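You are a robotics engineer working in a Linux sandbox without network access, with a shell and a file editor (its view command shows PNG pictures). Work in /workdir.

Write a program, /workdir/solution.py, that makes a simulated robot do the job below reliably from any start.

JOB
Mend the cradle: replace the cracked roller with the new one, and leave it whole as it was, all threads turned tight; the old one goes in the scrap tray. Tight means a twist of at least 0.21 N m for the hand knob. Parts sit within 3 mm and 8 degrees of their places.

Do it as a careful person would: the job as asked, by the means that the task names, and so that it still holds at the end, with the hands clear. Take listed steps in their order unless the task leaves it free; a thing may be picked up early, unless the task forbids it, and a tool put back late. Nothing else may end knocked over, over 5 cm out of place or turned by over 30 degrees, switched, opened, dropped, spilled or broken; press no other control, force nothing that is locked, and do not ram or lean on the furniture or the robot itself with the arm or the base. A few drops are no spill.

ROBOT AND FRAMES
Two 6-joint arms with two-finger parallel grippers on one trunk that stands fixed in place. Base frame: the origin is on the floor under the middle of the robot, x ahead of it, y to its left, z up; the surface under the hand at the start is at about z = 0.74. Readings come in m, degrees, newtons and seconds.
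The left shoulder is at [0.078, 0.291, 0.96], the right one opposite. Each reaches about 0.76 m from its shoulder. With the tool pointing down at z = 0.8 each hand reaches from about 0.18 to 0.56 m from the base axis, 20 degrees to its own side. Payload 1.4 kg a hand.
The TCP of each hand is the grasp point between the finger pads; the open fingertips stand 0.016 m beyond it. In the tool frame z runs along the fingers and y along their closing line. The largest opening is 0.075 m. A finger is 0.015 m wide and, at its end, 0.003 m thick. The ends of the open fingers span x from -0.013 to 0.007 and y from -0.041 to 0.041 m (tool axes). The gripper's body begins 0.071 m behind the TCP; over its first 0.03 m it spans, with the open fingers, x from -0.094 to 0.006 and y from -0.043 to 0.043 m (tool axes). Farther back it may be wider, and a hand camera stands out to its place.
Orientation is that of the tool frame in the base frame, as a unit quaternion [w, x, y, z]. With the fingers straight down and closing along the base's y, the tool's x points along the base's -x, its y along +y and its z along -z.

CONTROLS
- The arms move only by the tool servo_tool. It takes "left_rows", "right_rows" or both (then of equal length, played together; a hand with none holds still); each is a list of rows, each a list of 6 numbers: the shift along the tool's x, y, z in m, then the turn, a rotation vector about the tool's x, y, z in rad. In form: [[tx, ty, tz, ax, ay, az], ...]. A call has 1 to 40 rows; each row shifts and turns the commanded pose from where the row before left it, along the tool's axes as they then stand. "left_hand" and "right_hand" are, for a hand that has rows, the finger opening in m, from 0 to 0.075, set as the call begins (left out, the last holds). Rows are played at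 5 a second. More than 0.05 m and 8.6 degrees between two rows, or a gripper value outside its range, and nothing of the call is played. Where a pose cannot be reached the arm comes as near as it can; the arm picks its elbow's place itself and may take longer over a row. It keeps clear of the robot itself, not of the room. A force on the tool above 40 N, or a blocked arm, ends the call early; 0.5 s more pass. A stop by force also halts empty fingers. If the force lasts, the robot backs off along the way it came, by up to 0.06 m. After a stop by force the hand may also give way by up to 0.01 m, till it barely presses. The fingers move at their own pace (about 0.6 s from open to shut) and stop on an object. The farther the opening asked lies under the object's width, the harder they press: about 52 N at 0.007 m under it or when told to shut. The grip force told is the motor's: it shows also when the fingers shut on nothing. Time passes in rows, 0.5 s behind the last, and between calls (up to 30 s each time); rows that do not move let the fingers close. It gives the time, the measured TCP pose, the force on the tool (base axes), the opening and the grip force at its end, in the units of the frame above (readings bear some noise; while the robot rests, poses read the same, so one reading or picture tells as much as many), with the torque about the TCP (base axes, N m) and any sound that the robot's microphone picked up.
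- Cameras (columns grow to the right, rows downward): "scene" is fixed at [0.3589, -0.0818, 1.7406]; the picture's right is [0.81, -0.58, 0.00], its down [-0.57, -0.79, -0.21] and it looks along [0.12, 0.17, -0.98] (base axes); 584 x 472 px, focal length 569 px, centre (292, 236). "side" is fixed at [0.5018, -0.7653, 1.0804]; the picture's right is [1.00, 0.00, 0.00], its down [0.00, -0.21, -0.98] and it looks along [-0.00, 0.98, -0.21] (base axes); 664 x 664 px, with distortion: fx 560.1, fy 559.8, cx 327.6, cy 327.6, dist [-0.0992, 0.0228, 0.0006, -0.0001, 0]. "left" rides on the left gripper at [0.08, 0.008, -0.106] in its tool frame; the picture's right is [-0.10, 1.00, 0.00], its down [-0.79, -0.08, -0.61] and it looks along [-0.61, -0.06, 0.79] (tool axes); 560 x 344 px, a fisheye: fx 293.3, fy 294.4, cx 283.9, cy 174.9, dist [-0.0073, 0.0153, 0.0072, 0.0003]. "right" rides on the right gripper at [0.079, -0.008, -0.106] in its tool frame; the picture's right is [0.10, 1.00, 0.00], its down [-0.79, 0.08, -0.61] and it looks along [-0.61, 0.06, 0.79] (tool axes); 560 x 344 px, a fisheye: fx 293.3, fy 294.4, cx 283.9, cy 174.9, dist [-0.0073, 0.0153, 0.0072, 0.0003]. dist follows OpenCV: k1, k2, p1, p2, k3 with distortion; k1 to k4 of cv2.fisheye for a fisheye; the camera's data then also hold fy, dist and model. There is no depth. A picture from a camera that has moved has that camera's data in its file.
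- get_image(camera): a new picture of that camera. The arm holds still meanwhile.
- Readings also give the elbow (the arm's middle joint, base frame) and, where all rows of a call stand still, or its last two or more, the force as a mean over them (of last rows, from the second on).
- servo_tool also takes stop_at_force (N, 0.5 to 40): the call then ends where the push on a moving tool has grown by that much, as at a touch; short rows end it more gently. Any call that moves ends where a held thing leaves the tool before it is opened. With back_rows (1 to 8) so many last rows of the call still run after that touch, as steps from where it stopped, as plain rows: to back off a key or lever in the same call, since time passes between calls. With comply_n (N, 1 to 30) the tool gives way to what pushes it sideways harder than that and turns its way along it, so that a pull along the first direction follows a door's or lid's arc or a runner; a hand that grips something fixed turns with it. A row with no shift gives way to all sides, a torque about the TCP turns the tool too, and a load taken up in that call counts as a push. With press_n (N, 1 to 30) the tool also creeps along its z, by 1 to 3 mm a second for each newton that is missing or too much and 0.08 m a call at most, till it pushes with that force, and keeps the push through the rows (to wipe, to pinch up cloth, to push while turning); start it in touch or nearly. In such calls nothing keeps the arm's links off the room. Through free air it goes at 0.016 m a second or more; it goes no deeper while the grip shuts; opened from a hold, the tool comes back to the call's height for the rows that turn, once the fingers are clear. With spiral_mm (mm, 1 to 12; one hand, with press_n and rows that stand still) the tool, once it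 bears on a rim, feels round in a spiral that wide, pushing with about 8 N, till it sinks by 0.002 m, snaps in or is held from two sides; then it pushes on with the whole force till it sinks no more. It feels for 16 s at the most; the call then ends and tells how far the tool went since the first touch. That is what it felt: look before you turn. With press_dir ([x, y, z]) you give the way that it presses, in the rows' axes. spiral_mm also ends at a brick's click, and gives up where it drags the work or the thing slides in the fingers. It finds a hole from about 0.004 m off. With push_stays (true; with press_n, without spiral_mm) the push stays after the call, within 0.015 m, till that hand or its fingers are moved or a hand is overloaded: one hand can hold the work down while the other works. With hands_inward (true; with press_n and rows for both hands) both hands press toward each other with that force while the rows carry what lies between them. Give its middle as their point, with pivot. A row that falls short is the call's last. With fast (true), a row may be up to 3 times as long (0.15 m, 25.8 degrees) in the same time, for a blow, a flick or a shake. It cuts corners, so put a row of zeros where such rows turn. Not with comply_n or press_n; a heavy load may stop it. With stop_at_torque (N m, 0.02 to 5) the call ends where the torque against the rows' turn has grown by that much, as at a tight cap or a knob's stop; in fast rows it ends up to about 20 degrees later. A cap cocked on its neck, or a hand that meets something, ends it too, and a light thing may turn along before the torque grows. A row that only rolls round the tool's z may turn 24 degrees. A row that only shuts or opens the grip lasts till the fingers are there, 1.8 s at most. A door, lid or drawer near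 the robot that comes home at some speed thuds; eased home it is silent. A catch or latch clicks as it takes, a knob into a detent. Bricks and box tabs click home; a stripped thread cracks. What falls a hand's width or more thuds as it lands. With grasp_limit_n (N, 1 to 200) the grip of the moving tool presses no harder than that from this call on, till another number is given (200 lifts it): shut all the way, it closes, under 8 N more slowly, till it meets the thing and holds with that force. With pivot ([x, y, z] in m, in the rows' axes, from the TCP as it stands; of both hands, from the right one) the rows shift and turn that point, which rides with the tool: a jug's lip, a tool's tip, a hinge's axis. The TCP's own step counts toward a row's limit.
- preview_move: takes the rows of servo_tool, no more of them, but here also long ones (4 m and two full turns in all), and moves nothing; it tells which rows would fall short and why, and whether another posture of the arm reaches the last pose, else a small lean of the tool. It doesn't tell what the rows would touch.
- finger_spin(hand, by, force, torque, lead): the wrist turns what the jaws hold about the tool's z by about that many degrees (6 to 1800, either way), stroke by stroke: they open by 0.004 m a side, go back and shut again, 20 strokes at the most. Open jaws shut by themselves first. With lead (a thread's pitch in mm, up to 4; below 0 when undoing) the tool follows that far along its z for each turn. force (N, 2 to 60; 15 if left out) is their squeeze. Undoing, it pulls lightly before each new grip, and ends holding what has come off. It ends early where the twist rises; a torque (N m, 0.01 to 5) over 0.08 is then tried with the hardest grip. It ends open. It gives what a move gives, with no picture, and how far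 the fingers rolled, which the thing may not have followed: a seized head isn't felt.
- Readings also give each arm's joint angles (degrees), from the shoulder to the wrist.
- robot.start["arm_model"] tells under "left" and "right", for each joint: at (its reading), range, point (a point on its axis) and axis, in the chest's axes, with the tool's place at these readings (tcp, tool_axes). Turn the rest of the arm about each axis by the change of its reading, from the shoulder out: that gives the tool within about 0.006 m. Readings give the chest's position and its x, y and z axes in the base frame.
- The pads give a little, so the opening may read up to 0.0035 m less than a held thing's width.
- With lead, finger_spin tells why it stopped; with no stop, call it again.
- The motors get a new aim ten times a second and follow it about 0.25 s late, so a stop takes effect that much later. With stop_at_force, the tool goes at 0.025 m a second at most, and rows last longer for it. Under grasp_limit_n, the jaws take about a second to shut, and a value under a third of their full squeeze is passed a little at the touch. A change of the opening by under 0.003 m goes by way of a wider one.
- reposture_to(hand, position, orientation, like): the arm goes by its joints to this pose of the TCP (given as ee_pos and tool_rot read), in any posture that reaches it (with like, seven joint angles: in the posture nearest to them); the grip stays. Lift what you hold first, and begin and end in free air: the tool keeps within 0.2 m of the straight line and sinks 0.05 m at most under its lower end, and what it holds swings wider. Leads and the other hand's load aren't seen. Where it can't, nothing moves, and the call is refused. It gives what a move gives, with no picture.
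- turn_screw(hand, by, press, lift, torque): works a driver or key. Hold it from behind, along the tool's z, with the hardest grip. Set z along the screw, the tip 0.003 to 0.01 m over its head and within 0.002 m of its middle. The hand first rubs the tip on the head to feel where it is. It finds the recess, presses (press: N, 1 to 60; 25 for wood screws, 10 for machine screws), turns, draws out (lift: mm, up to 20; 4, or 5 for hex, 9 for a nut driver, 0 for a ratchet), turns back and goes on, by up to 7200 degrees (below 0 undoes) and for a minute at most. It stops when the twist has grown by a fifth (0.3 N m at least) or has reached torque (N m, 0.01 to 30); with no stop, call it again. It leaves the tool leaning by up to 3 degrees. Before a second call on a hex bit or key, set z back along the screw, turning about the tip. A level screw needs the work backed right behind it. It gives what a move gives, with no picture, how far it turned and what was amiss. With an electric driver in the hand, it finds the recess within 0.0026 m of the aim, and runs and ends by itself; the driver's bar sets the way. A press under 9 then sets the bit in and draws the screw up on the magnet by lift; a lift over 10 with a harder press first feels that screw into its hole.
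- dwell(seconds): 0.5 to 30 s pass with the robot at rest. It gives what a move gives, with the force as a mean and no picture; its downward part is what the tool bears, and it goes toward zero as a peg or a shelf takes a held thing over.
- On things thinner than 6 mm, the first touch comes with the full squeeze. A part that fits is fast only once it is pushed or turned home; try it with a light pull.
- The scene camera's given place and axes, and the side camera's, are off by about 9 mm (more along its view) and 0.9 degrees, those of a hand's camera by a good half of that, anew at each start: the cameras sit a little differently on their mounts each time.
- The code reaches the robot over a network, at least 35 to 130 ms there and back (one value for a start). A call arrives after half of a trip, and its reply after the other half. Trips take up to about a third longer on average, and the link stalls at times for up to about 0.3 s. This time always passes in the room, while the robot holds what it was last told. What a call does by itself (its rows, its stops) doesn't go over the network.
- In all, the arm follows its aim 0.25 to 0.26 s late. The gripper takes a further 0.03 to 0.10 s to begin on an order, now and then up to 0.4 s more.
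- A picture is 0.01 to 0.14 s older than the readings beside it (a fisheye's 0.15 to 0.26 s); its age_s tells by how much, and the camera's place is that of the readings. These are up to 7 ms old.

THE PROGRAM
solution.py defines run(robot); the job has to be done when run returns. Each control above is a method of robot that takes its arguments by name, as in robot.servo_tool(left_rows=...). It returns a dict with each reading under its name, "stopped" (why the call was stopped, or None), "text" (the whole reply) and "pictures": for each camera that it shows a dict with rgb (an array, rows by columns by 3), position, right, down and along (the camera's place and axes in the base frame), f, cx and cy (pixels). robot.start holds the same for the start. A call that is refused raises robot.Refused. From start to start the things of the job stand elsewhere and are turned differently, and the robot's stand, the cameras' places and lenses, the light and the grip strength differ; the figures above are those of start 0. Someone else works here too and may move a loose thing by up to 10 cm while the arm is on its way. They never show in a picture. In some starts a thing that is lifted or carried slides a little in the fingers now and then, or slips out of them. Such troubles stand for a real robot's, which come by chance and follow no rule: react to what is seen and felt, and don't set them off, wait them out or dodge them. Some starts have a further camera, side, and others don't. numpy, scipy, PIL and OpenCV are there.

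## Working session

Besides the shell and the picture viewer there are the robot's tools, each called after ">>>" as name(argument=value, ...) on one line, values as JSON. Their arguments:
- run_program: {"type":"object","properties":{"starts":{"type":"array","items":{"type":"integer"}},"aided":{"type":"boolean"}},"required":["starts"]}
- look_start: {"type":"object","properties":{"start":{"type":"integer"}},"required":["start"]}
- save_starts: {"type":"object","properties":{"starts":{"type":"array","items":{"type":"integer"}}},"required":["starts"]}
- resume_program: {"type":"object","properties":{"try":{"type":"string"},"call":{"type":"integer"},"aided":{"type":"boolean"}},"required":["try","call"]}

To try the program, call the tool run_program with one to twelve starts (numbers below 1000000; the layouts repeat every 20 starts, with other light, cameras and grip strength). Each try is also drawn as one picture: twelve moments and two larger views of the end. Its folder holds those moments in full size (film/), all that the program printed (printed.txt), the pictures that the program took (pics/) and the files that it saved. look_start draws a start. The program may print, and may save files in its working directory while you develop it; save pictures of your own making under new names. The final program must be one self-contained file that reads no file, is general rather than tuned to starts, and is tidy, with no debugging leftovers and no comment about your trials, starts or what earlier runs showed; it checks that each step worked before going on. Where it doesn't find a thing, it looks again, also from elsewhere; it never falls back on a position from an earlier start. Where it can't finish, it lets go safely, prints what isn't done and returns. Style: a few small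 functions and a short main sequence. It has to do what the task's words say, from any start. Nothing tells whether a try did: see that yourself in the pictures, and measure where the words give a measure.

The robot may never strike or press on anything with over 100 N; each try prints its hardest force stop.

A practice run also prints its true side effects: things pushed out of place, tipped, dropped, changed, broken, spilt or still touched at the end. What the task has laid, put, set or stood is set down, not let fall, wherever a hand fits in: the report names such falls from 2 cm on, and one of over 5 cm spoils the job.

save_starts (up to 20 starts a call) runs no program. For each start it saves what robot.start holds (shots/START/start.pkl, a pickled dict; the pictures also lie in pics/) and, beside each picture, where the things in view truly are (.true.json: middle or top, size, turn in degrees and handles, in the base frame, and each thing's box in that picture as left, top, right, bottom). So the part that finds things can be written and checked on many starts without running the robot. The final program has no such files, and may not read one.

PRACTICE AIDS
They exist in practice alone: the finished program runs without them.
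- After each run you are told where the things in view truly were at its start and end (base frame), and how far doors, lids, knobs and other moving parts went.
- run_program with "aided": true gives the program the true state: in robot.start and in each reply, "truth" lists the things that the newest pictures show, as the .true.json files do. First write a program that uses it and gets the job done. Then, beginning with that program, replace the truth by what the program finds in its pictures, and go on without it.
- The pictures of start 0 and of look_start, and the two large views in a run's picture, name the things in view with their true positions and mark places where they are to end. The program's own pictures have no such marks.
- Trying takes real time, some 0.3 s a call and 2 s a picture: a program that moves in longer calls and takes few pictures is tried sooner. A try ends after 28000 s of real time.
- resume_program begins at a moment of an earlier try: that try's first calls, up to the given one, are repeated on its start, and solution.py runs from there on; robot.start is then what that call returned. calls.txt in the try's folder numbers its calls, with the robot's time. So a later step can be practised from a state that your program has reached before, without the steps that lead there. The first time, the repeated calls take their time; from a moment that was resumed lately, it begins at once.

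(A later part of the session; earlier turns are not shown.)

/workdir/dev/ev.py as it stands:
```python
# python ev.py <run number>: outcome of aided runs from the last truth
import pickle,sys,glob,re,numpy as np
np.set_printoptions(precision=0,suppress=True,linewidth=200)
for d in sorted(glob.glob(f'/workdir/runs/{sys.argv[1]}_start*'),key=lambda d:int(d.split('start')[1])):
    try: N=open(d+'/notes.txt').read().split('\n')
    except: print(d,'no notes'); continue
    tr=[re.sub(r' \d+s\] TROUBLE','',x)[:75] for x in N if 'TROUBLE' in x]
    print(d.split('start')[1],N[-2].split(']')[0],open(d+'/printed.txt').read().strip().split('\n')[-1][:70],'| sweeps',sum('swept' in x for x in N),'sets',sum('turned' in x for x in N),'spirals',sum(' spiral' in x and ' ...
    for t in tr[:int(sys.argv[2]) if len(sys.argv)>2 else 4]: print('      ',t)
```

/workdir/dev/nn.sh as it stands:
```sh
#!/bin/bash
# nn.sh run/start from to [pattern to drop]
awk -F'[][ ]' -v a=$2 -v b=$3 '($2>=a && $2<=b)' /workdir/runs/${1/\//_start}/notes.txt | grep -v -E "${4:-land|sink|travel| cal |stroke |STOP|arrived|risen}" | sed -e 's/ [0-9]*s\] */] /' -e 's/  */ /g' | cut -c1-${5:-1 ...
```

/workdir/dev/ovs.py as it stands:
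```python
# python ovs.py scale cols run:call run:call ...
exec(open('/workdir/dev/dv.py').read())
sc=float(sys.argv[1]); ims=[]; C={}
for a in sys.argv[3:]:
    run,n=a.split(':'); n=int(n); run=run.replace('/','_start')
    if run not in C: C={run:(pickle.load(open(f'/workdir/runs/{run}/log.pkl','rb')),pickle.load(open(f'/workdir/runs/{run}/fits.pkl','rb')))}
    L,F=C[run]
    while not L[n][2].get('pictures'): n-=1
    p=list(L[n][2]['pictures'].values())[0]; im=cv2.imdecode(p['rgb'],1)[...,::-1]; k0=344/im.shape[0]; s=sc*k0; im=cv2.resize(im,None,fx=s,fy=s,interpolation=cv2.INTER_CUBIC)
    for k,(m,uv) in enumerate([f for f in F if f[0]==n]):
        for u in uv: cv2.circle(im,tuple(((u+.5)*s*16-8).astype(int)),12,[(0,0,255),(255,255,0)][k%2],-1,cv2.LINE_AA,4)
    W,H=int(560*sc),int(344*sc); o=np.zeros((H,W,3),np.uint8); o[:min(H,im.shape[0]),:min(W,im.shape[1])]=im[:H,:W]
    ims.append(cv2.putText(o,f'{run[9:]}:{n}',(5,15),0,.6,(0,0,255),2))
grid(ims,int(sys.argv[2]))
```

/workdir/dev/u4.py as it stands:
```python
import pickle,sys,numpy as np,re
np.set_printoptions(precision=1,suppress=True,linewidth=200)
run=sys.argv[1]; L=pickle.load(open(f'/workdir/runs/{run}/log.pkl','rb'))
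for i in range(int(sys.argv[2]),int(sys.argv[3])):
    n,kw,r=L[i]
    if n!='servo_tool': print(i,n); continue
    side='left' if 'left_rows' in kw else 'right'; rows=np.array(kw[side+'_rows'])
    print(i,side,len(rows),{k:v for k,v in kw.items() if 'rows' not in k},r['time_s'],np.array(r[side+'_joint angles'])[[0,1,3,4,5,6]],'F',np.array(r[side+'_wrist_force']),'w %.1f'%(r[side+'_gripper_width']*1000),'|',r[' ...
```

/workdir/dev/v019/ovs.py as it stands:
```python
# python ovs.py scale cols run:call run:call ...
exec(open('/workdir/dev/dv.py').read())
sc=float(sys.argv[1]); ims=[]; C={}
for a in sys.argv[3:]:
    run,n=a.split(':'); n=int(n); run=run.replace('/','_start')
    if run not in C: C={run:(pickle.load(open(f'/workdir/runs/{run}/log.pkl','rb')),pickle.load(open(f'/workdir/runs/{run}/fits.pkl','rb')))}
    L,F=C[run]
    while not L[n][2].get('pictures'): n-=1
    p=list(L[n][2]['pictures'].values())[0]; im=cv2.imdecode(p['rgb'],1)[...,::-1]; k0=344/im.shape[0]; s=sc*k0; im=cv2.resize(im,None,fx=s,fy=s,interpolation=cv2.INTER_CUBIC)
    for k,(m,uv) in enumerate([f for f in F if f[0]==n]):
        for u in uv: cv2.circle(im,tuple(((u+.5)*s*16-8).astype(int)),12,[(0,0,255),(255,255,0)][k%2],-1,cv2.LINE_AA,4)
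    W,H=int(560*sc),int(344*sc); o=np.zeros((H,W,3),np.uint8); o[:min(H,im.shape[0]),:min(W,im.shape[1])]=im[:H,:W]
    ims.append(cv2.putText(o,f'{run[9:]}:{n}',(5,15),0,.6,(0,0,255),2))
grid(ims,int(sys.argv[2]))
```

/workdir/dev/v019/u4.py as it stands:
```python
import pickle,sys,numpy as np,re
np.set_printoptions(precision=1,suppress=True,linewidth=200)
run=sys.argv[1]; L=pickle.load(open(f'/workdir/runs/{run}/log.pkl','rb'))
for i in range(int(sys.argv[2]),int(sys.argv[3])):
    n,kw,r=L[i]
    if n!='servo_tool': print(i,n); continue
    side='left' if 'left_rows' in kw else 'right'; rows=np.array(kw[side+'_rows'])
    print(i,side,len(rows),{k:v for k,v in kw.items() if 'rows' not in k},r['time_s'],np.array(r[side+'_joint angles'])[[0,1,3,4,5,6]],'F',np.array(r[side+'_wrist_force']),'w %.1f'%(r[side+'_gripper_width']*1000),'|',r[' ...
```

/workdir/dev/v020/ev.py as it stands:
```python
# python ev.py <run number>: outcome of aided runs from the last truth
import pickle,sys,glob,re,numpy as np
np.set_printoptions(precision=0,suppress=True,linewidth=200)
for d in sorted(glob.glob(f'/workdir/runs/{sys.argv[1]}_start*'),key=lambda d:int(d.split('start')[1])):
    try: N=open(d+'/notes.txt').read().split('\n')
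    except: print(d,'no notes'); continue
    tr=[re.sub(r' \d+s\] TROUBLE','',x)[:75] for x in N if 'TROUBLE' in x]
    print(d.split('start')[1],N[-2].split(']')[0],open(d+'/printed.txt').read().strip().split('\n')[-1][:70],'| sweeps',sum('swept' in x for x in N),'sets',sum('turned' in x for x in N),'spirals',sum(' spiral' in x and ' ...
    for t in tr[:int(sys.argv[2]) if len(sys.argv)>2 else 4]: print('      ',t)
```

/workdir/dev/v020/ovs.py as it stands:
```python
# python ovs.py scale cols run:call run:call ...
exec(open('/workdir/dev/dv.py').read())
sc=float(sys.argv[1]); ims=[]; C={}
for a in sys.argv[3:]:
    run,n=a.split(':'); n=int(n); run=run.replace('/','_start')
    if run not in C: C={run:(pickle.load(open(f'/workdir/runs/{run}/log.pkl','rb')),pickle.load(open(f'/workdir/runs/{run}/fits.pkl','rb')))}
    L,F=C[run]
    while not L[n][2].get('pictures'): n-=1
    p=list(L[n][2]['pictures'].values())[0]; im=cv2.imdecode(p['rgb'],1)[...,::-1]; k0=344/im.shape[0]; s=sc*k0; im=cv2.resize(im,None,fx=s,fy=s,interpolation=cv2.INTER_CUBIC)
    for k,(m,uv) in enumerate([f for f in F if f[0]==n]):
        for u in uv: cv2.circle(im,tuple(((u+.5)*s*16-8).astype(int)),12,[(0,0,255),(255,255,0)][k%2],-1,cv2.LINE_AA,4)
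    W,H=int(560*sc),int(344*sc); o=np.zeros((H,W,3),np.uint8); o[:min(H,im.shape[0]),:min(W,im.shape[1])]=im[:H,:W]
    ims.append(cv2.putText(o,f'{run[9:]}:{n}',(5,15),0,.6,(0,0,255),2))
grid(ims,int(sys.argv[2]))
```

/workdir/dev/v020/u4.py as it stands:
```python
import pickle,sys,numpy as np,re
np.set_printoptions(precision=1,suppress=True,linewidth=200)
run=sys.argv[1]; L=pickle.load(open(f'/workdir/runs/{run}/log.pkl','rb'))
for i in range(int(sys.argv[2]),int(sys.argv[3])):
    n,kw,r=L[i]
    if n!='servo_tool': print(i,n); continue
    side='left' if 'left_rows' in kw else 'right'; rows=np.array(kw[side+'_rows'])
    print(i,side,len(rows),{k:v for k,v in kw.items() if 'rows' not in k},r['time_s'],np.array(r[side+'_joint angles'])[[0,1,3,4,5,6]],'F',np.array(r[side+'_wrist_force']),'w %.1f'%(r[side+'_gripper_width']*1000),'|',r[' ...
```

>>> run_program(starts=[3,5,8,9,10,11,13,15,16,18,19,6], aided=true)

```text
start 3: the program ran to its end; ended at 2248 s after 1292 calls; force stops 0; side effects: none; picture: runs/021_start3/film.png
truly, at the start (base frame, m): roller cradle middle [0.498, 0.052, 0.775], turned -7.0 degrees; roller middle [0.442, 0.059, 0.782], turned -7.0 degrees; roller middle [0.755, -0.112, 0.767], turned 85.0 degrees; roller middle [0.553, 0.045, 0.782], turned -7.0 degrees; keeper frame middle [0.498, 0.052, 0.807], turned -7.0 degrees; hand knob middle [0.396, 0.065, 0.806], turned -7.0 degrees; hand knob middle [0.599, 0.039, 0.806], turned -7.0 degrees; cracked roller middle [0.498, 0.052, 0.782], turned -7.0 degrees; turn scrap top [0.23, 0.396, 0.744], turned -67.0 degrees; scrap tray middle [0.23, 0.396, 0.757], turned -67.0 degrees; spares tray middle [0.677, -0.129, 0.746], turned -30.0 degrees
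truly, at the end (base frame, m): roller cradle middle [0.498, 0.052, 0.775], turned -7.0 degrees; roller middle [0.442, 0.059, 0.782], turned -7.0 degrees; roller middle [0.498, 0.052, 0.782], turned -7.0 degrees; roller middle [0.553, 0.045, 0.782], turned -7.0 degrees; keeper frame middle [0.497, 0.052, 0.807], turned -7.0 degrees; hand knob middle [0.397, 0.065, 0.806], turned 69.0 degrees; hand knob middle [0.599, 0.039, 0.806], turned -18.0 degrees; cracked roller middle [0.27, 0.413, 0.768], turned -67.0 degrees; turn scrap top [0.256, 0.407, 0.744], turned -67.0 degrees; scrap tray middle [0.256, 0.407, 0.757], turned -67.0 degrees
Trouble: the left arm stopped in row 3 (left hand): the held thing left the tool; the commanded pose is now the measured one
The cradle is mended.

start 5: the program ran to its end; ended at 2671 s after 1347 calls; force stops 0; side effects: none; picture: runs/021_start5/film.png
truly, at the start (base frame, m): roller cradle middle [0.489, 0.133, 0.775], turned -72.0 degrees; roller middle [0.472, 0.186, 0.782], turned -72.0 degrees; roller middle [0.748, -0.184, 0.767], turned 99.0 degrees; roller middle [0.507, 0.08, 0.782], turned -72.0 degrees; keeper frame middle [0.489, 0.133, 0.807], turned -72.0 degrees; hand knob middle [0.458, 0.23, 0.806], turned -72.0 degrees; hand knob middle [0.521, 0.036, 0.806], turned -72.0 degrees; cracked roller middle [0.489, 0.133, 0.782], turned -72.0 degrees; turn scrap top [0.283, 0.277, 0.744], turned -17.0 degrees; scrap tray middle [0.283, 0.277, 0.757], turned -17.0 degrees; roller leaflet middle [0.71, 0.303, 0.873], turned -37.0 degrees
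truly, at the end (base frame, m): roller cradle middle [0.49, 0.133, 0.775], turned -72.0 degrees; roller middle [0.472, 0.187, 0.782], turned -72.0 degrees; roller middle [0.489, 0.132, 0.782], turned -72.0 degrees; roller middle [0.507, 0.08, 0.782], turned -72.0 degrees; keeper frame middle [0.491, 0.133, 0.807], turned -72.0 degrees; hand knob middle [0.459, 0.23, 0.806], turned -51.0 degrees; hand knob middle [0.521, 0.035, 0.806], turned -50.0 degrees; cracked roller middle [0.281, 0.281, 0.768], turned -17.0 degrees; turn scrap top [0.283, 0.277, 0.744], turned -17.0 degrees; scrap tray middle [0.283, 0.277, 0.757], turned -17.0 degrees
Trouble: the scrap tray is nowhere to be seen
Trouble: the scrap tray is nowhere to be seen
Trouble: the scrap tray is nowhere to be seen
Trouble: the scrap tray is nowhere to be seen
Trouble: the scrap tray is nowhere to be seen
Not done: look the work over

start 8: the program ran to its end; ended at 1593 s after 823 calls; force stops 0; side effects: none; picture: runs/021_start8/film.png
truly, at the start (base frame, m): roller cradle middle [0.479, 0.087, 0.775], turned -34.0 degrees; roller middle [0.433, 0.118, 0.782], turned -34.0 degrees; roller middle [0.644, -0.086, 0.764], turned 77.0 degrees; roller middle [0.526, 0.055, 0.782], turned -34.0 degrees; keeper frame middle [0.479, 0.087, 0.807], turned -34.0 degrees; hand knob middle [0.395, 0.144, 0.806], turned -34.0 degrees; hand knob middle [0.564, 0.03, 0.806], turned -34.0 degrees; cracked roller middle [0.479, 0.087, 0.782], turned -34.0 degrees; turn scrap top [0.26, 0.225, 0.744], turned -39.0 degrees; scrap tray middle [0.26, 0.225, 0.757], turned -39.0 degrees; roller leaflet middle [0.732, 0.175, 0.873], turned -50.0 degrees
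truly, at the end (base frame, m): roller cradle middle [0.479, 0.086, 0.775], turned -34.0 degrees; roller middle [0.432, 0.118, 0.782], turned -34.0 degrees; roller middle [0.479, 0.086, 0.782], turned 146.0 degrees; roller middle [0.525, 0.056, 0.782], turned -34.0 degrees; keeper frame middle [0.479, 0.085, 0.807], turned -34.0 degrees; hand knob middle [0.395, 0.144, 0.813], turned -89.0 degrees; hand knob middle [0.688, -0.109, 0.748], turned 89.0 degrees; cracked roller middle [0.267, 0.22, 0.768], turned 142.0 degrees; turn scrap top [0.26, 0.225, 0.744], turned -39.0 degrees; scrap tray middle [0.26, 0.225, 0.757], turned -39.0 degrees
Trouble: the fingers are not on the hand knob
Trouble: the fingers are not on the hand knob
Trouble: the fingers are not on the hand knob
Trouble: the fingers are not on the hand knob
Trouble: the fingers are not on the hand knob
Not done: tighten the first knob; tighten the second knob; look the work over

start 9: the program ran to its end; ended at 2456 s after 1356 calls; force stops 0; side effects: none; picture: runs/021_start9/film.png
truly, at the start (base frame, m): roller cradle middle [0.504, 0.057, 0.775], turned -24.0 degrees; roller middle [0.453, 0.08, 0.782], turned -24.0 degrees; roller middle [0.746, -0.235, 0.767], turned -168.0 degrees; roller middle [0.556, 0.035, 0.782], turned -24.0 degrees; keeper frame middle [0.504, 0.057, 0.807], turned -24.0 degrees; hand knob middle [0.411, 0.098, 0.806], turned -24.0 degrees; hand knob middle [0.598, 0.016, 0.806], turned -24.0 degrees; cracked roller middle [0.504, 0.057, 0.782], turned -24.0 degrees; turn scrap top [0.269, 0.165, 0.744], turned -51.0 degrees; scrap tray middle [0.269, 0.165, 0.757], turned -51.0 degrees
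truly, at the end (base frame, m): roller cradle middle [0.504, 0.057, 0.775], turned -24.0 degrees; roller middle [0.452, 0.08, 0.782], turned -24.0 degrees; roller middle [0.504, 0.058, 0.782], turned -24.0 degrees; roller middle [0.555, 0.035, 0.782], turned -24.0 degrees; keeper frame middle [0.505, 0.057, 0.807], turned -23.0 degrees; hand knob middle [0.411, 0.098, 0.806], turned 39.0 degrees; hand knob middle [0.598, 0.016, 0.806], turned 31.0 degrees; cracked roller middle [0.276, 0.17, 0.768], turned -50.0 degrees; turn scrap top [0.269, 0.164, 0.744], turned -51.0 degrees
The cradle is mended.

start 10: the program ran to its end; ended at 1450 s after 848 calls; force stops 0; side effects: none; picture: runs/021_start10/film.png
truly, at the start (base frame, m): roller cradle middle [0.287, -0.238, 0.775], turned -95.0 degrees; roller middle [0.292, -0.182, 0.782], turned -95.0 degrees; roller middle [0.327, -0.528, 0.768], turned 0.0 degrees; roller middle [0.283, -0.293, 0.782], turned -95.0 degrees; keeper frame middle [0.287, -0.238, 0.807], turned -95.0 degrees; hand knob middle [0.296, -0.136, 0.806], turned -95.0 degrees; hand knob middle [0.279, -0.339, 0.806], turned -95.0 degrees; cracked roller middle [0.287, -0.238, 0.782], turned -95.0 degrees; turn scrap top [0.357, 0.102, 0.744], turned -102.0 degrees; scrap tray middle [0.357, 0.102, 0.757], turned -102.0 degrees; spares tray middle [0.353, -0.564, 0.746], turned -84.0 degrees; roller leaflet middle [0.645, -0.156, 0.873], turned -71.0 degrees
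truly, at the end (base frame, m): roller cradle middle [0.287, -0.237, 0.775], turned -95.0 degrees; roller middle [0.292, -0.182, 0.782], turned -95.0 degrees; roller middle [0.287, -0.237, 0.782], turned 85.0 degrees; roller middle [0.283, -0.294, 0.782], turned -95.0 degrees; keeper frame middle [0.287, -0.236, 0.807], turned -95.0 degrees; hand knob middle [0.296, -0.136, 0.806], turned -12.0 degrees; hand knob middle [0.279, -0.339, 0.806], turned -8.0 degrees; cracked roller middle [0.351, 0.095, 0.768], turned -102.0 degrees; turn scrap top [0.357, 0.102, 0.744], turned -102.0 degrees; spares tray middle [0.353, -0.564, 0.746], turned -84.0 degrees
The cradle is mended.

start 11: the program ran to its end; ended at 1475 s after 753 calls; force stops 0; side effects: none; picture: runs/021_start11/film.png
truly, at the start (base frame, m): roller cradle middle [0.505, 0.021, 0.775], turned -11.0 degrees; roller middle [0.45, 0.032, 0.782], turned -11.0 degrees; roller middle [0.6, -0.257, 0.767], turned 83.0 degrees; roller middle [0.56, 0.011, 0.782], turned -11.0 degrees; keeper frame middle [0.505, 0.021, 0.807], turned -11.0 degrees; hand knob middle [0.405, 0.04, 0.806], turned -11.0 degrees; hand knob middle [0.605, 0.002, 0.806], turned -11.0 degrees; cracked roller middle [0.505, 0.021, 0.782], turned -11.0 degrees; turn scrap top [0.275, 0.192, 0.744], turned -23.0 degrees; scrap tray middle [0.275, 0.192, 0.757], turned -23.0 degrees; roller leaflet middle [0.638, 0.278, 0.873], turned -44.0 degrees
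truly, at the end (base frame, m): roller cradle middle [0.501, 0.016, 0.775], turned -14.0 degrees; roller middle [0.446, 0.029, 0.782], turned -14.0 degrees; roller middle [0.501, 0.017, 0.782], turned 166.0 degrees; roller middle [0.555, 0.003, 0.782], turned -14.0 degrees; keeper frame middle [0.436, -0.004, 0.801], turned -19.0 degrees; hand knob middle [0.305, 0.018, 0.748], turned -38.0 degrees; hand knob middle [0.568, -0.142, 0.748], turned -40.0 degrees; cracked roller middle [0.275, 0.194, 0.768], turned -23.0 degrees; turn scrap top [0.275, 0.192, 0.744], turned -23.0 degrees
Trouble: the keeper frame is not where it was
Trouble: something is in the way of the left hand
Trouble: the fingers are not on the keeper frame
Trouble: the fingers are not on the keeper frame
Trouble: the fingers are not on the keeper frame
Not done: put the frame back; set the second knob on; set the first knob on; tighten the first knob; tighten the second knob; look the work over

start 13: the program ran to its end; ended at 2331 s after 1258 calls; force stops 0; side effects: none; picture: runs/021_start13/film.png
truly, at the start (base frame, m): roller cradle middle [0.511, 0.034, 0.775], turned -38.0 degrees; roller middle [0.467, 0.069, 0.782], turned -38.0 degrees; roller middle [0.657, -0.123, 0.764], turned 1.0 degrees; roller middle [0.555, 0.0, 0.782], turned -38.0 degrees; keeper frame middle [0.511, 0.034, 0.807], turned -38.0 degrees; hand knob middle [0.431, 0.098, 0.806], turned -38.0 degrees; hand knob middle [0.591, -0.029, 0.806], turned -38.0 degrees; cracked roller middle [0.511, 0.034, 0.782], turned -38.0 degrees; turn scrap top [0.3, 0.205, 0.744], turned -31.0 degrees; scrap tray middle [0.3, 0.205, 0.757], turned -31.0 degrees
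truly, at the end (base frame, m): roller cradle middle [0.51, 0.034, 0.775], turned -39.0 degrees; roller middle [0.466, 0.07, 0.782], turned -39.0 degrees; roller middle [0.511, 0.035, 0.782], turned -39.0 degrees; roller middle [0.554, 0.0, 0.782], turned -39.0 degrees; keeper frame middle [0.512, 0.034, 0.807], turned -39.0 degrees; hand knob middle [0.431, 0.098, 0.806], turned 20.0 degrees; hand knob middle [0.59, -0.03, 0.806], turned -16.0 degrees; cracked roller middle [0.302, 0.206, 0.768], turned -31.0 degrees; turn scrap top [0.3, 0.205, 0.744], turned -31.0 degrees; scrap tray middle [0.3, 0.205, 0.757], turned -31.0 degrees
The cradle is mended.

start 15: the program ran to its end; ended at 1611 s after 901 calls; force stops 0; side effects: none; picture: runs/021_start15/film.png
truly, at the start (base frame, m): roller cradle middle [0.438, -0.057, 0.775], turned -60.0 degrees; roller middle [0.41, -0.008, 0.782], turned -60.0 degrees; roller middle [0.56, -0.209, 0.767], turned -65.0 degrees; roller middle [0.466, -0.105, 0.782], turned -60.0 degrees; keeper frame middle [0.438, -0.057, 0.807], turned -60.0 degrees; hand knob middle [0.388, 0.032, 0.806], turned -60.0 degrees; hand knob middle [0.488, -0.145, 0.806], turned -60.0 degrees; cracked roller middle [0.438, -0.057, 0.782], turned -60.0 degrees; turn scrap top [0.331, 0.179, 0.744], turned -31.0 degrees; scrap tray middle [0.331, 0.179, 0.757], turned -31.0 degrees; spares tray middle [0.636, -0.158, 0.746], turned -52.0 degrees; roller leaflet middle [0.642, 0.236, 0.873], turned -39.0 degrees
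truly, at the end (base frame, m): roller cradle middle [0.438, -0.057, 0.775], turned -60.0 degrees; roller middle [0.411, -0.009, 0.782], turned -60.0 degrees; roller middle [0.439, -0.057, 0.782], turned -60.0 degrees; roller middle [0.466, -0.106, 0.782], turned -60.0 degrees; keeper frame middle [0.439, -0.057, 0.807], turned -60.0 degrees; hand knob middle [0.388, 0.032, 0.806], turned 172.0 degrees; hand knob middle [0.489, -0.145, 0.806], turned 127.0 degrees; cracked roller middle [0.331, 0.182, 0.768], turned -31.0 degrees; turn scrap top [0.331, 0.179, 0.744], turned -31.0 degrees
The cradle is mended.

start 16: the program ran to its end; ended at 1393 s after 846 calls; force stops 0; side effects: none; picture: runs/021_start16/film.png
truly, at the start (base frame, m): roller cradle middle [0.433, -0.389, 0.775], turned -145.0 degrees; roller middle [0.479, -0.357, 0.782], turned -145.0 degrees; roller middle [0.486, -0.611, 0.764], turned -82.0 degrees; roller middle [0.387, -0.421, 0.782], turned -145.0 degrees; keeper frame middle [0.433, -0.389, 0.807], turned -145.0 degrees; hand knob middle [0.517, -0.331, 0.806], turned -145.0 degrees; hand knob middle [0.349, -0.447, 0.806], turned -145.0 degrees; cracked roller middle [0.433, -0.389, 0.782], turned -145.0 degrees; turn scrap top [0.43, -0.109, 0.744], turned -111.0 degrees; scrap tray middle [0.43, -0.109, 0.757], turned -111.0 degrees
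truly, at the end (base frame, m): roller cradle middle [0.434, -0.389, 0.775], turned -145.0 degrees; roller middle [0.48, -0.357, 0.782], turned -145.0 degrees; roller middle [0.434, -0.389, 0.782], turned -145.0 degrees; roller middle [0.388, -0.42, 0.782], turned -145.0 degrees; keeper frame middle [0.433, -0.388, 0.807], turned -145.0 degrees; hand knob middle [0.518, -0.331, 0.806], turned -68.0 degrees; hand knob middle [0.35, -0.447, 0.806], turned -72.0 degrees; cracked roller middle [0.433, -0.103, 0.768], turned -111.0 degrees; turn scrap top [0.43, -0.109, 0.744], turned -111.0 degrees
The cradle is mended.

start 18: the program ran to its end; ended at 1937 s after 1123 calls; force stops 0; side effects: none; picture: runs/021_start18/film.png
truly, at the start (base frame, m): roller cradle middle [0.504, 0.064, 0.775], turned -98.0 degrees; roller middle [0.512, 0.119, 0.782], turned -98.0 degrees; roller middle [0.616, -0.163, 0.764], turned 60.0 degrees; roller middle [0.495, 0.008, 0.782], turned -98.0 degrees; keeper frame middle [0.504, 0.064, 0.807], turned -98.0 degrees; hand knob middle [0.518, 0.165, 0.806], turned -98.0 degrees; hand knob middle [0.489, -0.037, 0.806], turned -98.0 degrees; cracked roller middle [0.504, 0.064, 0.782], turned -98.0 degrees; turn scrap top [0.322, 0.226, 0.744], turned -20.0 degrees; scrap tray middle [0.322, 0.226, 0.757], turned -20.0 degrees
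truly, at the end (base frame, m): roller cradle middle [0.504, 0.064, 0.775], turned -98.0 degrees; roller middle [0.513, 0.12, 0.782], turned -98.0 degrees; roller middle [0.505, 0.064, 0.782], turned 82.0 degrees; roller middle [0.496, 0.009, 0.782], turned -98.0 degrees; keeper frame middle [0.506, 0.065, 0.807], turned -98.0 degrees; hand knob middle [0.519, 0.165, 0.806], turned -103.0 degrees; hand knob middle [0.489, -0.037, 0.806], turned 155.0 degrees; cracked roller middle [0.344, 0.222, 0.768], turned -20.0 degrees; turn scrap top [0.322, 0.226, 0.744], turned -20.0 degrees
Trouble: the keeper frame does not go into its place
The cradle is mended.

start 19: the program ran to its end; ended at 1428 s after 845 calls; force stops 0; side effects: none; picture: runs/021_start19/film.png
truly, at the start (base frame, m): roller cradle middle [0.361, -0.275, 0.775], turned -31.0 degrees; roller middle [0.314, -0.246, 0.782], turned -31.0 degrees; roller middle [0.439, -0.707, 0.767], turned -151.0 degrees; roller middle [0.409, -0.304, 0.782], turned -31.0 degrees; keeper frame middle [0.361, -0.275, 0.807], turned -31.0 degrees; hand knob middle [0.274, -0.222, 0.806], turned -31.0 degrees; hand knob middle [0.448, -0.328, 0.806], turned -31.0 degrees; cracked roller middle [0.361, -0.275, 0.782], turned -31.0 degrees; turn scrap top [0.35, 0.007, 0.744], turned -78.0 degrees; scrap tray middle [0.35, 0.007, 0.757], turned -78.0 degrees; roller leaflet middle [0.665, -0.451, 0.873], turned -99.0 degrees; spares tray middle [0.356, -0.674, 0.746], turned -82.0 degrees
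truly, at the end (base frame, m): roller cradle middle [0.362, -0.274, 0.775], turned -32.0 degrees; roller middle [0.315, -0.246, 0.782], turned -32.0 degrees; roller middle [0.362, -0.273, 0.782], turned -32.0 degrees; roller middle [0.41, -0.304, 0.782], turned -32.0 degrees; keeper frame middle [0.363, -0.275, 0.807], turned -32.0 degrees; hand knob middle [0.275, -0.221, 0.806], turned -118.0 degrees; hand knob middle [0.449, -0.328, 0.806], turned 39.0 degrees; cracked roller middle [0.352, 0.006, 0.768], turned -78.0 degrees; turn scrap top [0.35, 0.007, 0.744], turned -78.0 degrees; spares tray middle [0.356, -0.674, 0.746], turned -82.0 degrees
The cradle is mended.

start 6: the program ran to its end; ended at 1438 s after 835 calls; force stops 0; side effects: none; picture: runs/021_start6/film.png
truly, at the start (base frame, m): roller cradle middle [0.428, -0.221, 0.775], turned -72.0 degrees; roller middle [0.41, -0.168, 0.782], turned -72.0 degrees; roller middle [0.329, -0.448, 0.764], turned 102.0 degrees; roller middle [0.445, -0.274, 0.782], turned -72.0 degrees; keeper frame middle [0.428, -0.221, 0.807], turned -72.0 degrees; hand knob middle [0.396, -0.124, 0.806], turned -72.0 degrees; hand knob middle [0.459, -0.318, 0.806], turned -72.0 degrees; cracked roller middle [0.428, -0.221, 0.782], turned -72.0 degrees; turn scrap top [0.307, 0.029, 0.744], turned -112.0 degrees; scrap tray middle [0.307, 0.029, 0.757], turned -112.0 degrees; spares tray middle [0.376, -0.648, 0.746], turned -103.0 degrees; roller leaflet middle [0.683, -0.301, 0.873], turned -87.0 degrees
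truly, at the end (base frame, m): roller cradle middle [0.428, -0.221, 0.775], turned -72.0 degrees; roller middle [0.41, -0.168, 0.782], turned -72.0 degrees; roller middle [0.428, -0.22, 0.782], turned 108.0 degrees; roller middle [0.445, -0.274, 0.782], turned -72.0 degrees; keeper frame middle [0.428, -0.22, 0.807], turned -72.0 degrees; hand knob middle [0.396, -0.123, 0.806], turned -34.0 degrees; hand knob middle [0.459, -0.318, 0.806], turned 52.0 degrees; cracked roller middle [0.311, 0.026, 0.768], turned -112.0 degrees; turn scrap top [0.307, 0.029, 0.744], turned -112.0 degrees; spares tray middle [0.376, -0.648, 0.746], turned -103.0 degrees
Trouble: the right arm stopped in row 7 (right hand): the held thing left the tool; the commanded pose is now the measured one
The cradle is mended.
```

```bash
cd /workdir/dev && python ev.py 021 3; ./nn.sh 021/5 1180 1290 | head -40
```

```text
3 [1292 2248s The cradle is mended. | sweeps 0 sets 2 spirals 0 hovers 4
       [641 the left arm stopped in row 3 (left hand): the held thing left the too
5 [1346 2666s Not done: look the work over | sweeps 0 sets 4 spirals 0 hovers 6
       [1093 the scrap tray is nowhere to be seen
       [1156 the scrap tray is nowhere to be seen
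       [1222 the scrap tray is nowhere to be seen
6 [835 1438s The cradle is mended. | sweeps 0 sets 2 spirals 0 hovers 4
       [186 the right arm stopped in row 7 (right hand): the held thing left the t
8 [822 1585s Not done: tighten the first knob; tighten the second knob; look the wo | sweeps 0 sets 3 spirals 1 hovers 6
       [728 the fingers are not on the hand knob
       [751 the fingers are not on the hand knob
       [776 the fingers are not on the hand knob
9 [1356 2456s The cradle is mended. | sweeps 0 sets 5 spirals 0 hovers 7
10 [848 1450s The cradle is mended. | sweeps 0 sets 2 spirals 1 hovers 5
11 [752 1468s Not done: put the frame back; set the second knob on; set the first kn | sweeps 0 sets 0 spirals 0 hovers 1
       [660 the keeper frame is not where it was
       [694 something is in the way of the left hand
       [719 the fingers are not on the keeper frame
13 [1258 2331s The cradle is mended. | sweeps 0 sets 2 spirals 2 hovers 6
15 [901 1611s The cradle is mended. | sweeps 0 sets 4 spirals 1 hovers 6
16 [846 1393s The cradle is mended. | sweeps 0 sets 2 spirals 0 hovers 4
18 [1123 1936s The cradle is mended. | sweeps 0 sets 6 spirals 5 hovers 13
       [548 the keeper frame does not go into its place
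19 [845 1428s The cradle is mended. | sweeps 0 sets 2 spirals 2 hovers 5
[1182] find scrap tray 0.4 0.70 z 0 | truth-me [-14. 7.] yaw -1 foot 0.740 tilt 0
[1188] find scrap tray 0.4 0.00
[1193] find scrap tray 0.4 0.46 z 0 | truth-me [29. 41.] yaw 89 foot 0.740 tilt 0
[1198] find scrap tray 0.4 0.00
[1201] find scrap tray 0.4 0.00
[1205] find scrap tray 0.4 0.00
[1209] find scrap tray 0.4 0.00
[1212] find scrap tray 0.4 0.00
[1215] find scrap tray 0.4 0.00
[1219] find scrap tray 0.4 0.00
[1222] find scrap tray 0.4 0.00
[1222] TROUBLE the scrap tray is nowhere to be seen
[1222] STEP look_over
[1225] find cradle 0.03 1.69 z 0 | truth-me [ 9. -13.] yaw -0 foot 0.740 tilt 0
[1225] find scrap tray 0.03 0.49 z 0 | truth-me [ 3. 15.] yaw 51 foot 0.740 tilt 0
[1225] find cracked roller 0.03 1.68 z 24 | truth-me [ 14. -19.] yaw -2 foot 0.739 tilt 11
[1225] find scrap tray 0.4 0.71 z 0 | truth-me [-14. 31.] yaw 90 foot 0.740 tilt 0
[1229] find scrap tray 0.4 0.72 z 0 | truth-me [-16. 37.] yaw 89 foot 0.740 tilt 0
[1232] find scrap tray 0.4 0.00
[1235] find scrap tray 0.4 0.00
[1238] find scrap tray 0.4 0.00
[1241] find scrap tray 0.4 0.00
[1244] find scrap tray 0.4 0.00
[1248] find scrap tray 0.4 0.64 z -0 | truth-me [-4. 3.] yaw 9 foot 0.740 tilt 0
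[1252] find scrap tray 0.4 0.00
[1256] find scrap tray 0.4 0.46 z 0 | truth-me [23. 44.] yaw 90 foot 0.740 tilt 0
[1260] find scrap tray 0.4 0.00
[1263] find scrap tray 0.4 0.00
[1267] find scrap tray 0.4 0.00
[1271] find scrap tray 0.4 0.00
[1274] find scrap tray 0.4 0.00
[1277] find scrap tray 0.4 0.00
[1280] find scrap tray 0.4 0.00
[1283] find scrap tray 0.4 0.00
[1283] TROUBLE the scrap tray is nowhere to be seen
[1283] STEP look_over
[1286] find cradle 0.03 1.70 z 0 | truth-me [ 9. -13.] yaw -0 foot 0.740 tilt 0
[1286] find scrap tray 0.03 0.50 z 0 | truth-me [ 3. 14.] yaw 52 foot 0.740 tilt 0
[1286] find cracked roller 0.03 1.68 z 24 | truth-me [ 14. -18.] yaw -2 foot 0.739 tilt 11
[1286] find scrap tray 0.4 0.72 z 0 | truth-me [-14. 31.] yaw 90 foot 0.740 tilt 0
```

```bash
cd /workdir/dev && grep "find scrap" ../runs/021_start5/notes.txt | head -4 | cut -c1-120; ./nn.sh 021/6 160 200 "land|sink|STOP|arrived|risen" 140; ./nn.sh 021/3 630 650; python ovs.py 1.5 2 021/5:4 021/5:1225 021/5:1229 021/6:192
```

```text
[3 14s]    find scrap tray 0.03 1.43 z 0 | truth-me [ 13. -15.] yaw -1 foot 0.740 tilt 0
[1032 1877s]    find scrap tray 0.03 0.49 z 0 | truth-me [ 3. 15.] yaw 52 foot 0.740 tilt 0
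[1032 1877s]    find scrap tray 0.4 0.72 z 0 | truth-me [-13.  31.] yaw 89 foot 0.740 tilt 0
[1035 1886s]    find scrap tray 0.4 0.73 z 0 | truth-me [-16.  37.] yaw 89 foot 0.740 tilt 0
[166] stroke 0.0288 [-3.27 2.68 2.59 0.59 0.32 -2.78] true [ 3. 2.7 13. ] yaw -18 tilt 1
[173] pull 9.8
[176] pull 17.4
[178] pull 27.5
[180] hand hand knob 0.66 47 [-0.52 -0.21 -0.39 0. -0.04 0.01]
[180] plan put the hand knob aside 0.8
[180] travel right [863.11 0. 30. ] [ 498.48 -419.79 791.11]
[186] short [ 0.76 1.73 0.24 -1.02 1.08 0.65]
[186] TROUBLE the right arm stopped in row 7 (right hand): the held thing left the tool; the commanded pose is now the measured one
[186] STEP unscrew
[189] travel right [816.03 0. 30. ] [ 98. -516.56 1020. ]
[191] find cradle 0.03 1.79 z -0 | truth-me [-13. -9.] yaw -0 foot 0.740 tilt 0
[191] find scrap tray 0.03 1.75 z -0 
[191] find new roller 0.03 1.79 z 23 | truth-me [-14. -12.] yaw 0 foot 0.740 tilt 0
[191] find hand knob 0.03 1.88 z -0 | truth-me [-13. -11.] yaw -66 foot 0.740 tilt 0
[191] STEP unscrew
[191] plan turn the hand knob 0.0
[191] strokes right 0 -80.0 100.0
[191] travel right [879.5 0. 30. ] [ 408.34 -115.36 879.5 ]
[195] look cradle 0.84 459 [-0.49 1.47 -0.34 0.37 -0.03 0.09]
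[198] look cradle 0.83 436 [-0.56 0.26 0.54 0.09 0.03 0.02]
[632] look cradle 0.89 517 [-1.55 -1.46 0.86 -0.2 -0.28 0.08]
[636] look cradle 0.83 493 [ 1.01 0.77 0.02 -0.07 -0.07 0.16]
[638] width 0.0358 | truth-me [1. 7.] yaw -0 foot 0.752 tilt 16
[641] short [ 0.72 2.01 0.73 -1.79 1.64 1.13]
[641] TROUBLE the left arm stopped in row 3 (left hand): the held thing left the tool; the commanded pose is now the measured one
[641] STEP scrap_old_roller
[646] find cradle 0.03 1.80 z 0 | truth-me [-1. 8.] yaw 1 foot 0.740 tilt 0
[646] find scrap tray 0.03 1.58 z 0 | truth-me [-3. 6.] yaw 1 foot 0.740 tilt 0
[646] find cracked roller 0.03 1.80 z 57 | truth-me [-1. 8.] yaw 2 foot 0.752 tilt 15
[646] find new roller 0.03 1.89 z 24 | truth-me [-3. 6.] yaw 1 foot 0.735 tilt 11
[646] find keeper frame 0.03 1.14 z 0 | truth-me [-5. 5.] yaw 0 foot 0.740 tilt 0
[646] find hand knob 0.03 1.83 z 0 | truth-me [-4. 9.] yaw -56 foot 0.740 tilt 0
[646] find hand knob 0.03 1.19 z 0 | truth-me [-3. 7.] yaw 23 foot 0.740 tilt 0
[646] find hand knob 0.4 1.30 z 57 | truth-me [ 73. 100.] yaw 4 foot 0.740 tilt 0
[649] find hand knob 0.4 1.85 z 0 | truth-me [0. 7.] yaw 22 foot 0.740 tilt 0
```

View /workdir/v/a.png

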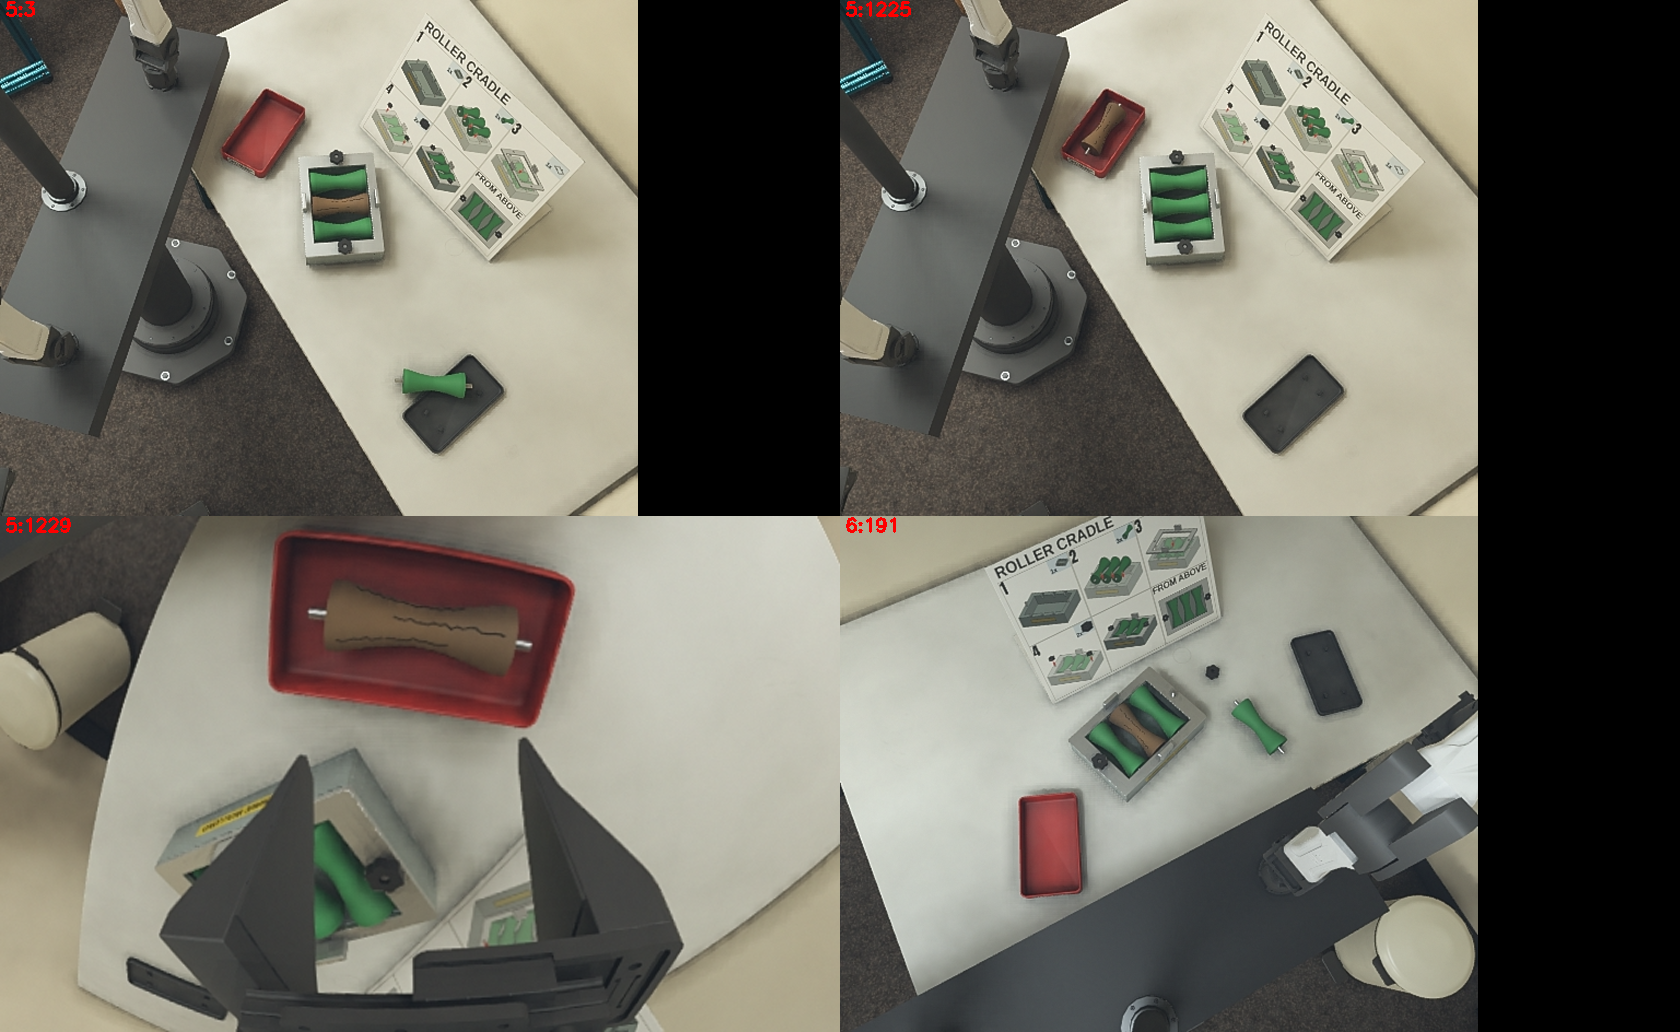

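```bash
cd /workdir/dev && python u4.py 021_start6 181 187 150 | cut -c1-230; ./nn.sh 021/6 181 186 "xxx" 120; echo; ./nn.sh 021/8 640 760 | cut -c1-125 | grep -v "find [cs]"; echo; ./nn.sh 021/11 615 720 | cut -c1-125| grep -v "find [csh]"
```

```text
181 right 20 {} 332.9 [-15.5  57.6  62.8  59.1  91.  -17.2] F [ 0.6 -0.2  1.2] w 28.8 | 
182 dwell
183 dwell
184 dwell
185 right 7 {} 338.4 [-15.   58.8  64.3  56.4  90.7 -17.3] F [ 0.3 -0.4  0.3] w 0.0 | 
186 reposture_to
[181] arrived [-1. -4.63 -1.3 -0.16 0.08 -0.49]
[185] STOP stopped in row 7 (right hand): the held thing left the tool; the commanded pose is now the measured one
[186] short [ 0.76 1.73 0.24 -1.02 1.08 0.65]
[186] TROUBLE the right arm stopped in row 7 (right hand): the held thing left the tool; the commanded pose is now the m
[186] STEP unscrew

[641] look hand knob 0.97 67 [-3.73 3.18 0.67 0. -0. 0. ]
[644] look hand knob 1.00 67 [-1.65 0.4 0.31 -0. 0. -0. ]
[646] width 0.0307 | truth-me [ 2. -4.] yaw 49 foot 0.740 tilt 0
[650] hand hand knob 0.76 59 [ 0.1 0.24 -0.01 0.06 -0.24 -0.05]
[650] lifted | truth-me [ 3. -3.] yaw 49 foot 0.770 tilt 1
[653] hand hand knob 0.78 59 [ 0.07 0.07 -0.01 0.07 -0.18 -0.05]
[653] look cradle 1.00 102 [ 1.92 -2.06 1.18 -0.45 -0.5 0.39]
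[656] hand hand knob 0.76 58 [ 0.03 0.04 -0.02 0.07 -0.12 -0.06]
[656] look cradle 1.00 109 [ 0.05 0.33 0.34 0.03 -0.11 0.1 ]
[659] hand hand knob 0.76 58 [ 0.03 0.02 -0.01 0.04 -0.08 -0.03]
[659] look cradle 1.00 116 [-0.15 -0.17 -0.05 -0. 0.04 0.07]
[663] above [-0.49 -0.39 17.46 -0.05 0.06 -0.05] true [-2.3 0.8 17. ] yaw 56 tilt 0
[666] down [ 2.93 -2.31 6.04] true [-5.3 -0. 13. ] yaw 56 tilt 1
[667] turned true [-10.3 -3.4 9. ] yaw -7 tilt 3
[671] pull 5.6
[675] pull 15.4
[679] pull 23.8
[682] hand hand knob 0.77 57 [ 0.09 -0.08 0.04 0.02 -0.05 -0.01]
[682] look cradle 1.00 100 [-0.28 -0.55 0.13 0.03 0.05 -0.2 ]
[686] hand hand knob 0.74 58 [ 0.01 -0. -0. 0.03 -0.03 -0.01]
[686] look cradle 1.00 105 [ 0.28 0.56 -0.18 -0.06 -0.08 0.19]
[689] hand hand knob 0.72 58 [ 0. 0.1 -0.02 0.02 -0.08 -0.02]
[689] look cradle 1.00 110 [-0.14 -0.11 -0. 0. 0. -0.01]
[694] above [ 0.4 0.17 18.61 -0.08 -0.01 0.01] true [-5.3 -0. 18. ] yaw 55 tilt 0
[697] down [ 6.98 -3.18 6.25] true [-8.4 -0.9 13. ] yaw 56 tilt 1
[698] turned true [-10.3 -3.4 9. ] yaw -6 tilt 3
[704] pull 9.8
[709] pull 7.7
[713] STEP tighten
[713] plan turn the hand knob 4.1
[713] strokes left 35 -90.0 30.0
[716] look cradle 0.65 188 [ 0.68 0.49 0.82 0.06 0.04 -0.11]
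[719] look cradle 0.65 194 [-0.83 -0.2 -0.87 0.04 0.1 0.13]
[728] TROUBLE the fingers are not on the hand knob
[728] STEP tighten
[733] plan turn the hand knob 3.9
[733] strokes left 35 -90.0 30.0
[738] look cradle 0.63 175 [ 0.17 -1.85 1.03 -0.21 -0.23 0.25]
[741] look cradle 0.65 185 [ 0.32 0.24 -0.38 -0.01 -0.02 0.14]
[751] TROUBLE the fingers are not on the hand knob
[751] STEP tighten
[756] plan turn the hand knob 3.9
[756] strokes left 35 -90.0 30.0
[760] look cradle 0.62 178 [ 0.23 -2.08 0.86 -0.24 -0.22 0.23]

[617] width 0.0344 | truth-me [ 3. -4.] yaw -0 foot 0.739 tilt 3
[622] hand new roller 0.91 66 [-0.2 0.11 -0.02 -0.41 -0.15 -0.32]
[622] lifted | truth-me [ 2. -2.] yaw -1 foot 0.770 tilt 2
[622] plan put the new roller there 0.7
[626] hand new roller 0.69 67 [ 0.1 0.06 -0.22 -0.12 0.31 -0.08]
[626] look cradle 0.93 378 [-0.31 0.38 0.78 -0.08 -0.25 0.16]
[631] hand new roller 0.69 67 [ 0.04 0.02 -0.02 0.12 0.06 0.13]
[631] look cradle 0.93 396 [ 0.79 -1.12 -0.11 -0. 0.07 -0.14]
[637] hand new roller 0.72 68 [ 0.05 0.01 0.02 -0.06 0.33 -0.05]
[637] look cradle 0.87 387 [-0.19 -0.16 -0.04 0.02 0.08 -0.1 ]
[643] above [ 0.34 -0.68 23. 0.11 -0.02 0.13] true [-0. 0. 21.5] yaw 0 tilt 9
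[652] hand new roller 0.61 44 [ 0.51 0. -0.45 -0.03 0.03 -0.02]
[652] look cradle 0.87 377 [-1.25 1.33 -1. 0.04 0.14 0.18]
[652] down [0.59 1.65] true [ 0.2 -1. -0.5] yaw 0 tilt 9
[655] put [ 0.2 -1. -0.5] yaw 0 tilt 15
[655] STEP put_back
[655] plan carry the keeper frame to its place 1.1
[655] take keeper frame left [ 3.17 -74. 29.91] tool z [ 0.19 0.21 -0.96] | truth-me [12. -6.] yaw -0 foot 0.740 tilt 0
[660] look keeper frame 0.40 357 [-2.3 0.17 -0.33 -0.47 -0.38 0.43]
[660] TROUBLE the keeper frame is not where it was
[660] STEP put_back
[663] find keeper frame 0.03 0.83 z 0 | truth-me [-13. -24.] yaw -0 foot 0.740 tilt 0
[663] find keeper frame 0.4 1.25 z -0 | truth-me [ 7. -3.] yaw -0 foot 0.740 tilt 0
[663] plan carry the keeper frame to its place 2.9
[663] take keeper frame left [ 3.17 -74. 29.91] tool z [ 0.19 0.2 -0.96] | truth-me [ 7. -3.] yaw -0 foot 0.740 tilt 0
[667] look keeper frame 0.85 351 [-4.83 1.81 -4.68 0.46 0.51 -0.3 ]
[671] look keeper frame 0.89 358 [-0.32 0.47 0.09 0.09 0.09 0.2 ]
[675] width 0.0076 | truth-me [12. -6.] yaw -0 foot 0.740 tilt 0
[680] hand keeper frame 0.87 273 [-0.24 -0.82 -0.62 -0.52 0.42 0.02]
[680] lifted | truth-me [11. -5.] yaw -1 foot 0.772 tilt 1
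[680] plan put the keeper frame there 0.5
[684] hand keeper frame 0.92 284 [ 1.73 -0.21 4.14 -1.32 -0.05 0.67]
[684] look cradle 0.93 362 [ 1.22 -1.14 0.62 -0.23 -0.34 0.1 ]
[694] TROUBLE something is in the way of the left hand
[694] STEP put_back
[700] pull 7.0
[703] pull 2.7
[709] plan carry the keeper frame to its place 0.5
[709] take keeper frame right [ 2.1 74. 30.28] tool z [ 0.14 -0.03 -0.99] | truth-me [-40. -13.] yaw -2 foot 0.788 tilt 6
[712] look cradle 0.47 324 [-0.46 -0.07 -1.42 0.14 -0.1 0.16]
[715] look cradle 0.52 310 [ 0.46 -0.29 -1.8 -0.55 0.16 0.02]
[719] width 0.0001 | truth-me [-43. -10.] yaw 0 foot 0.788 tilt 6
[719] TROUBLE the fingers are not on the keeper frame
[719] STEP put_back
```

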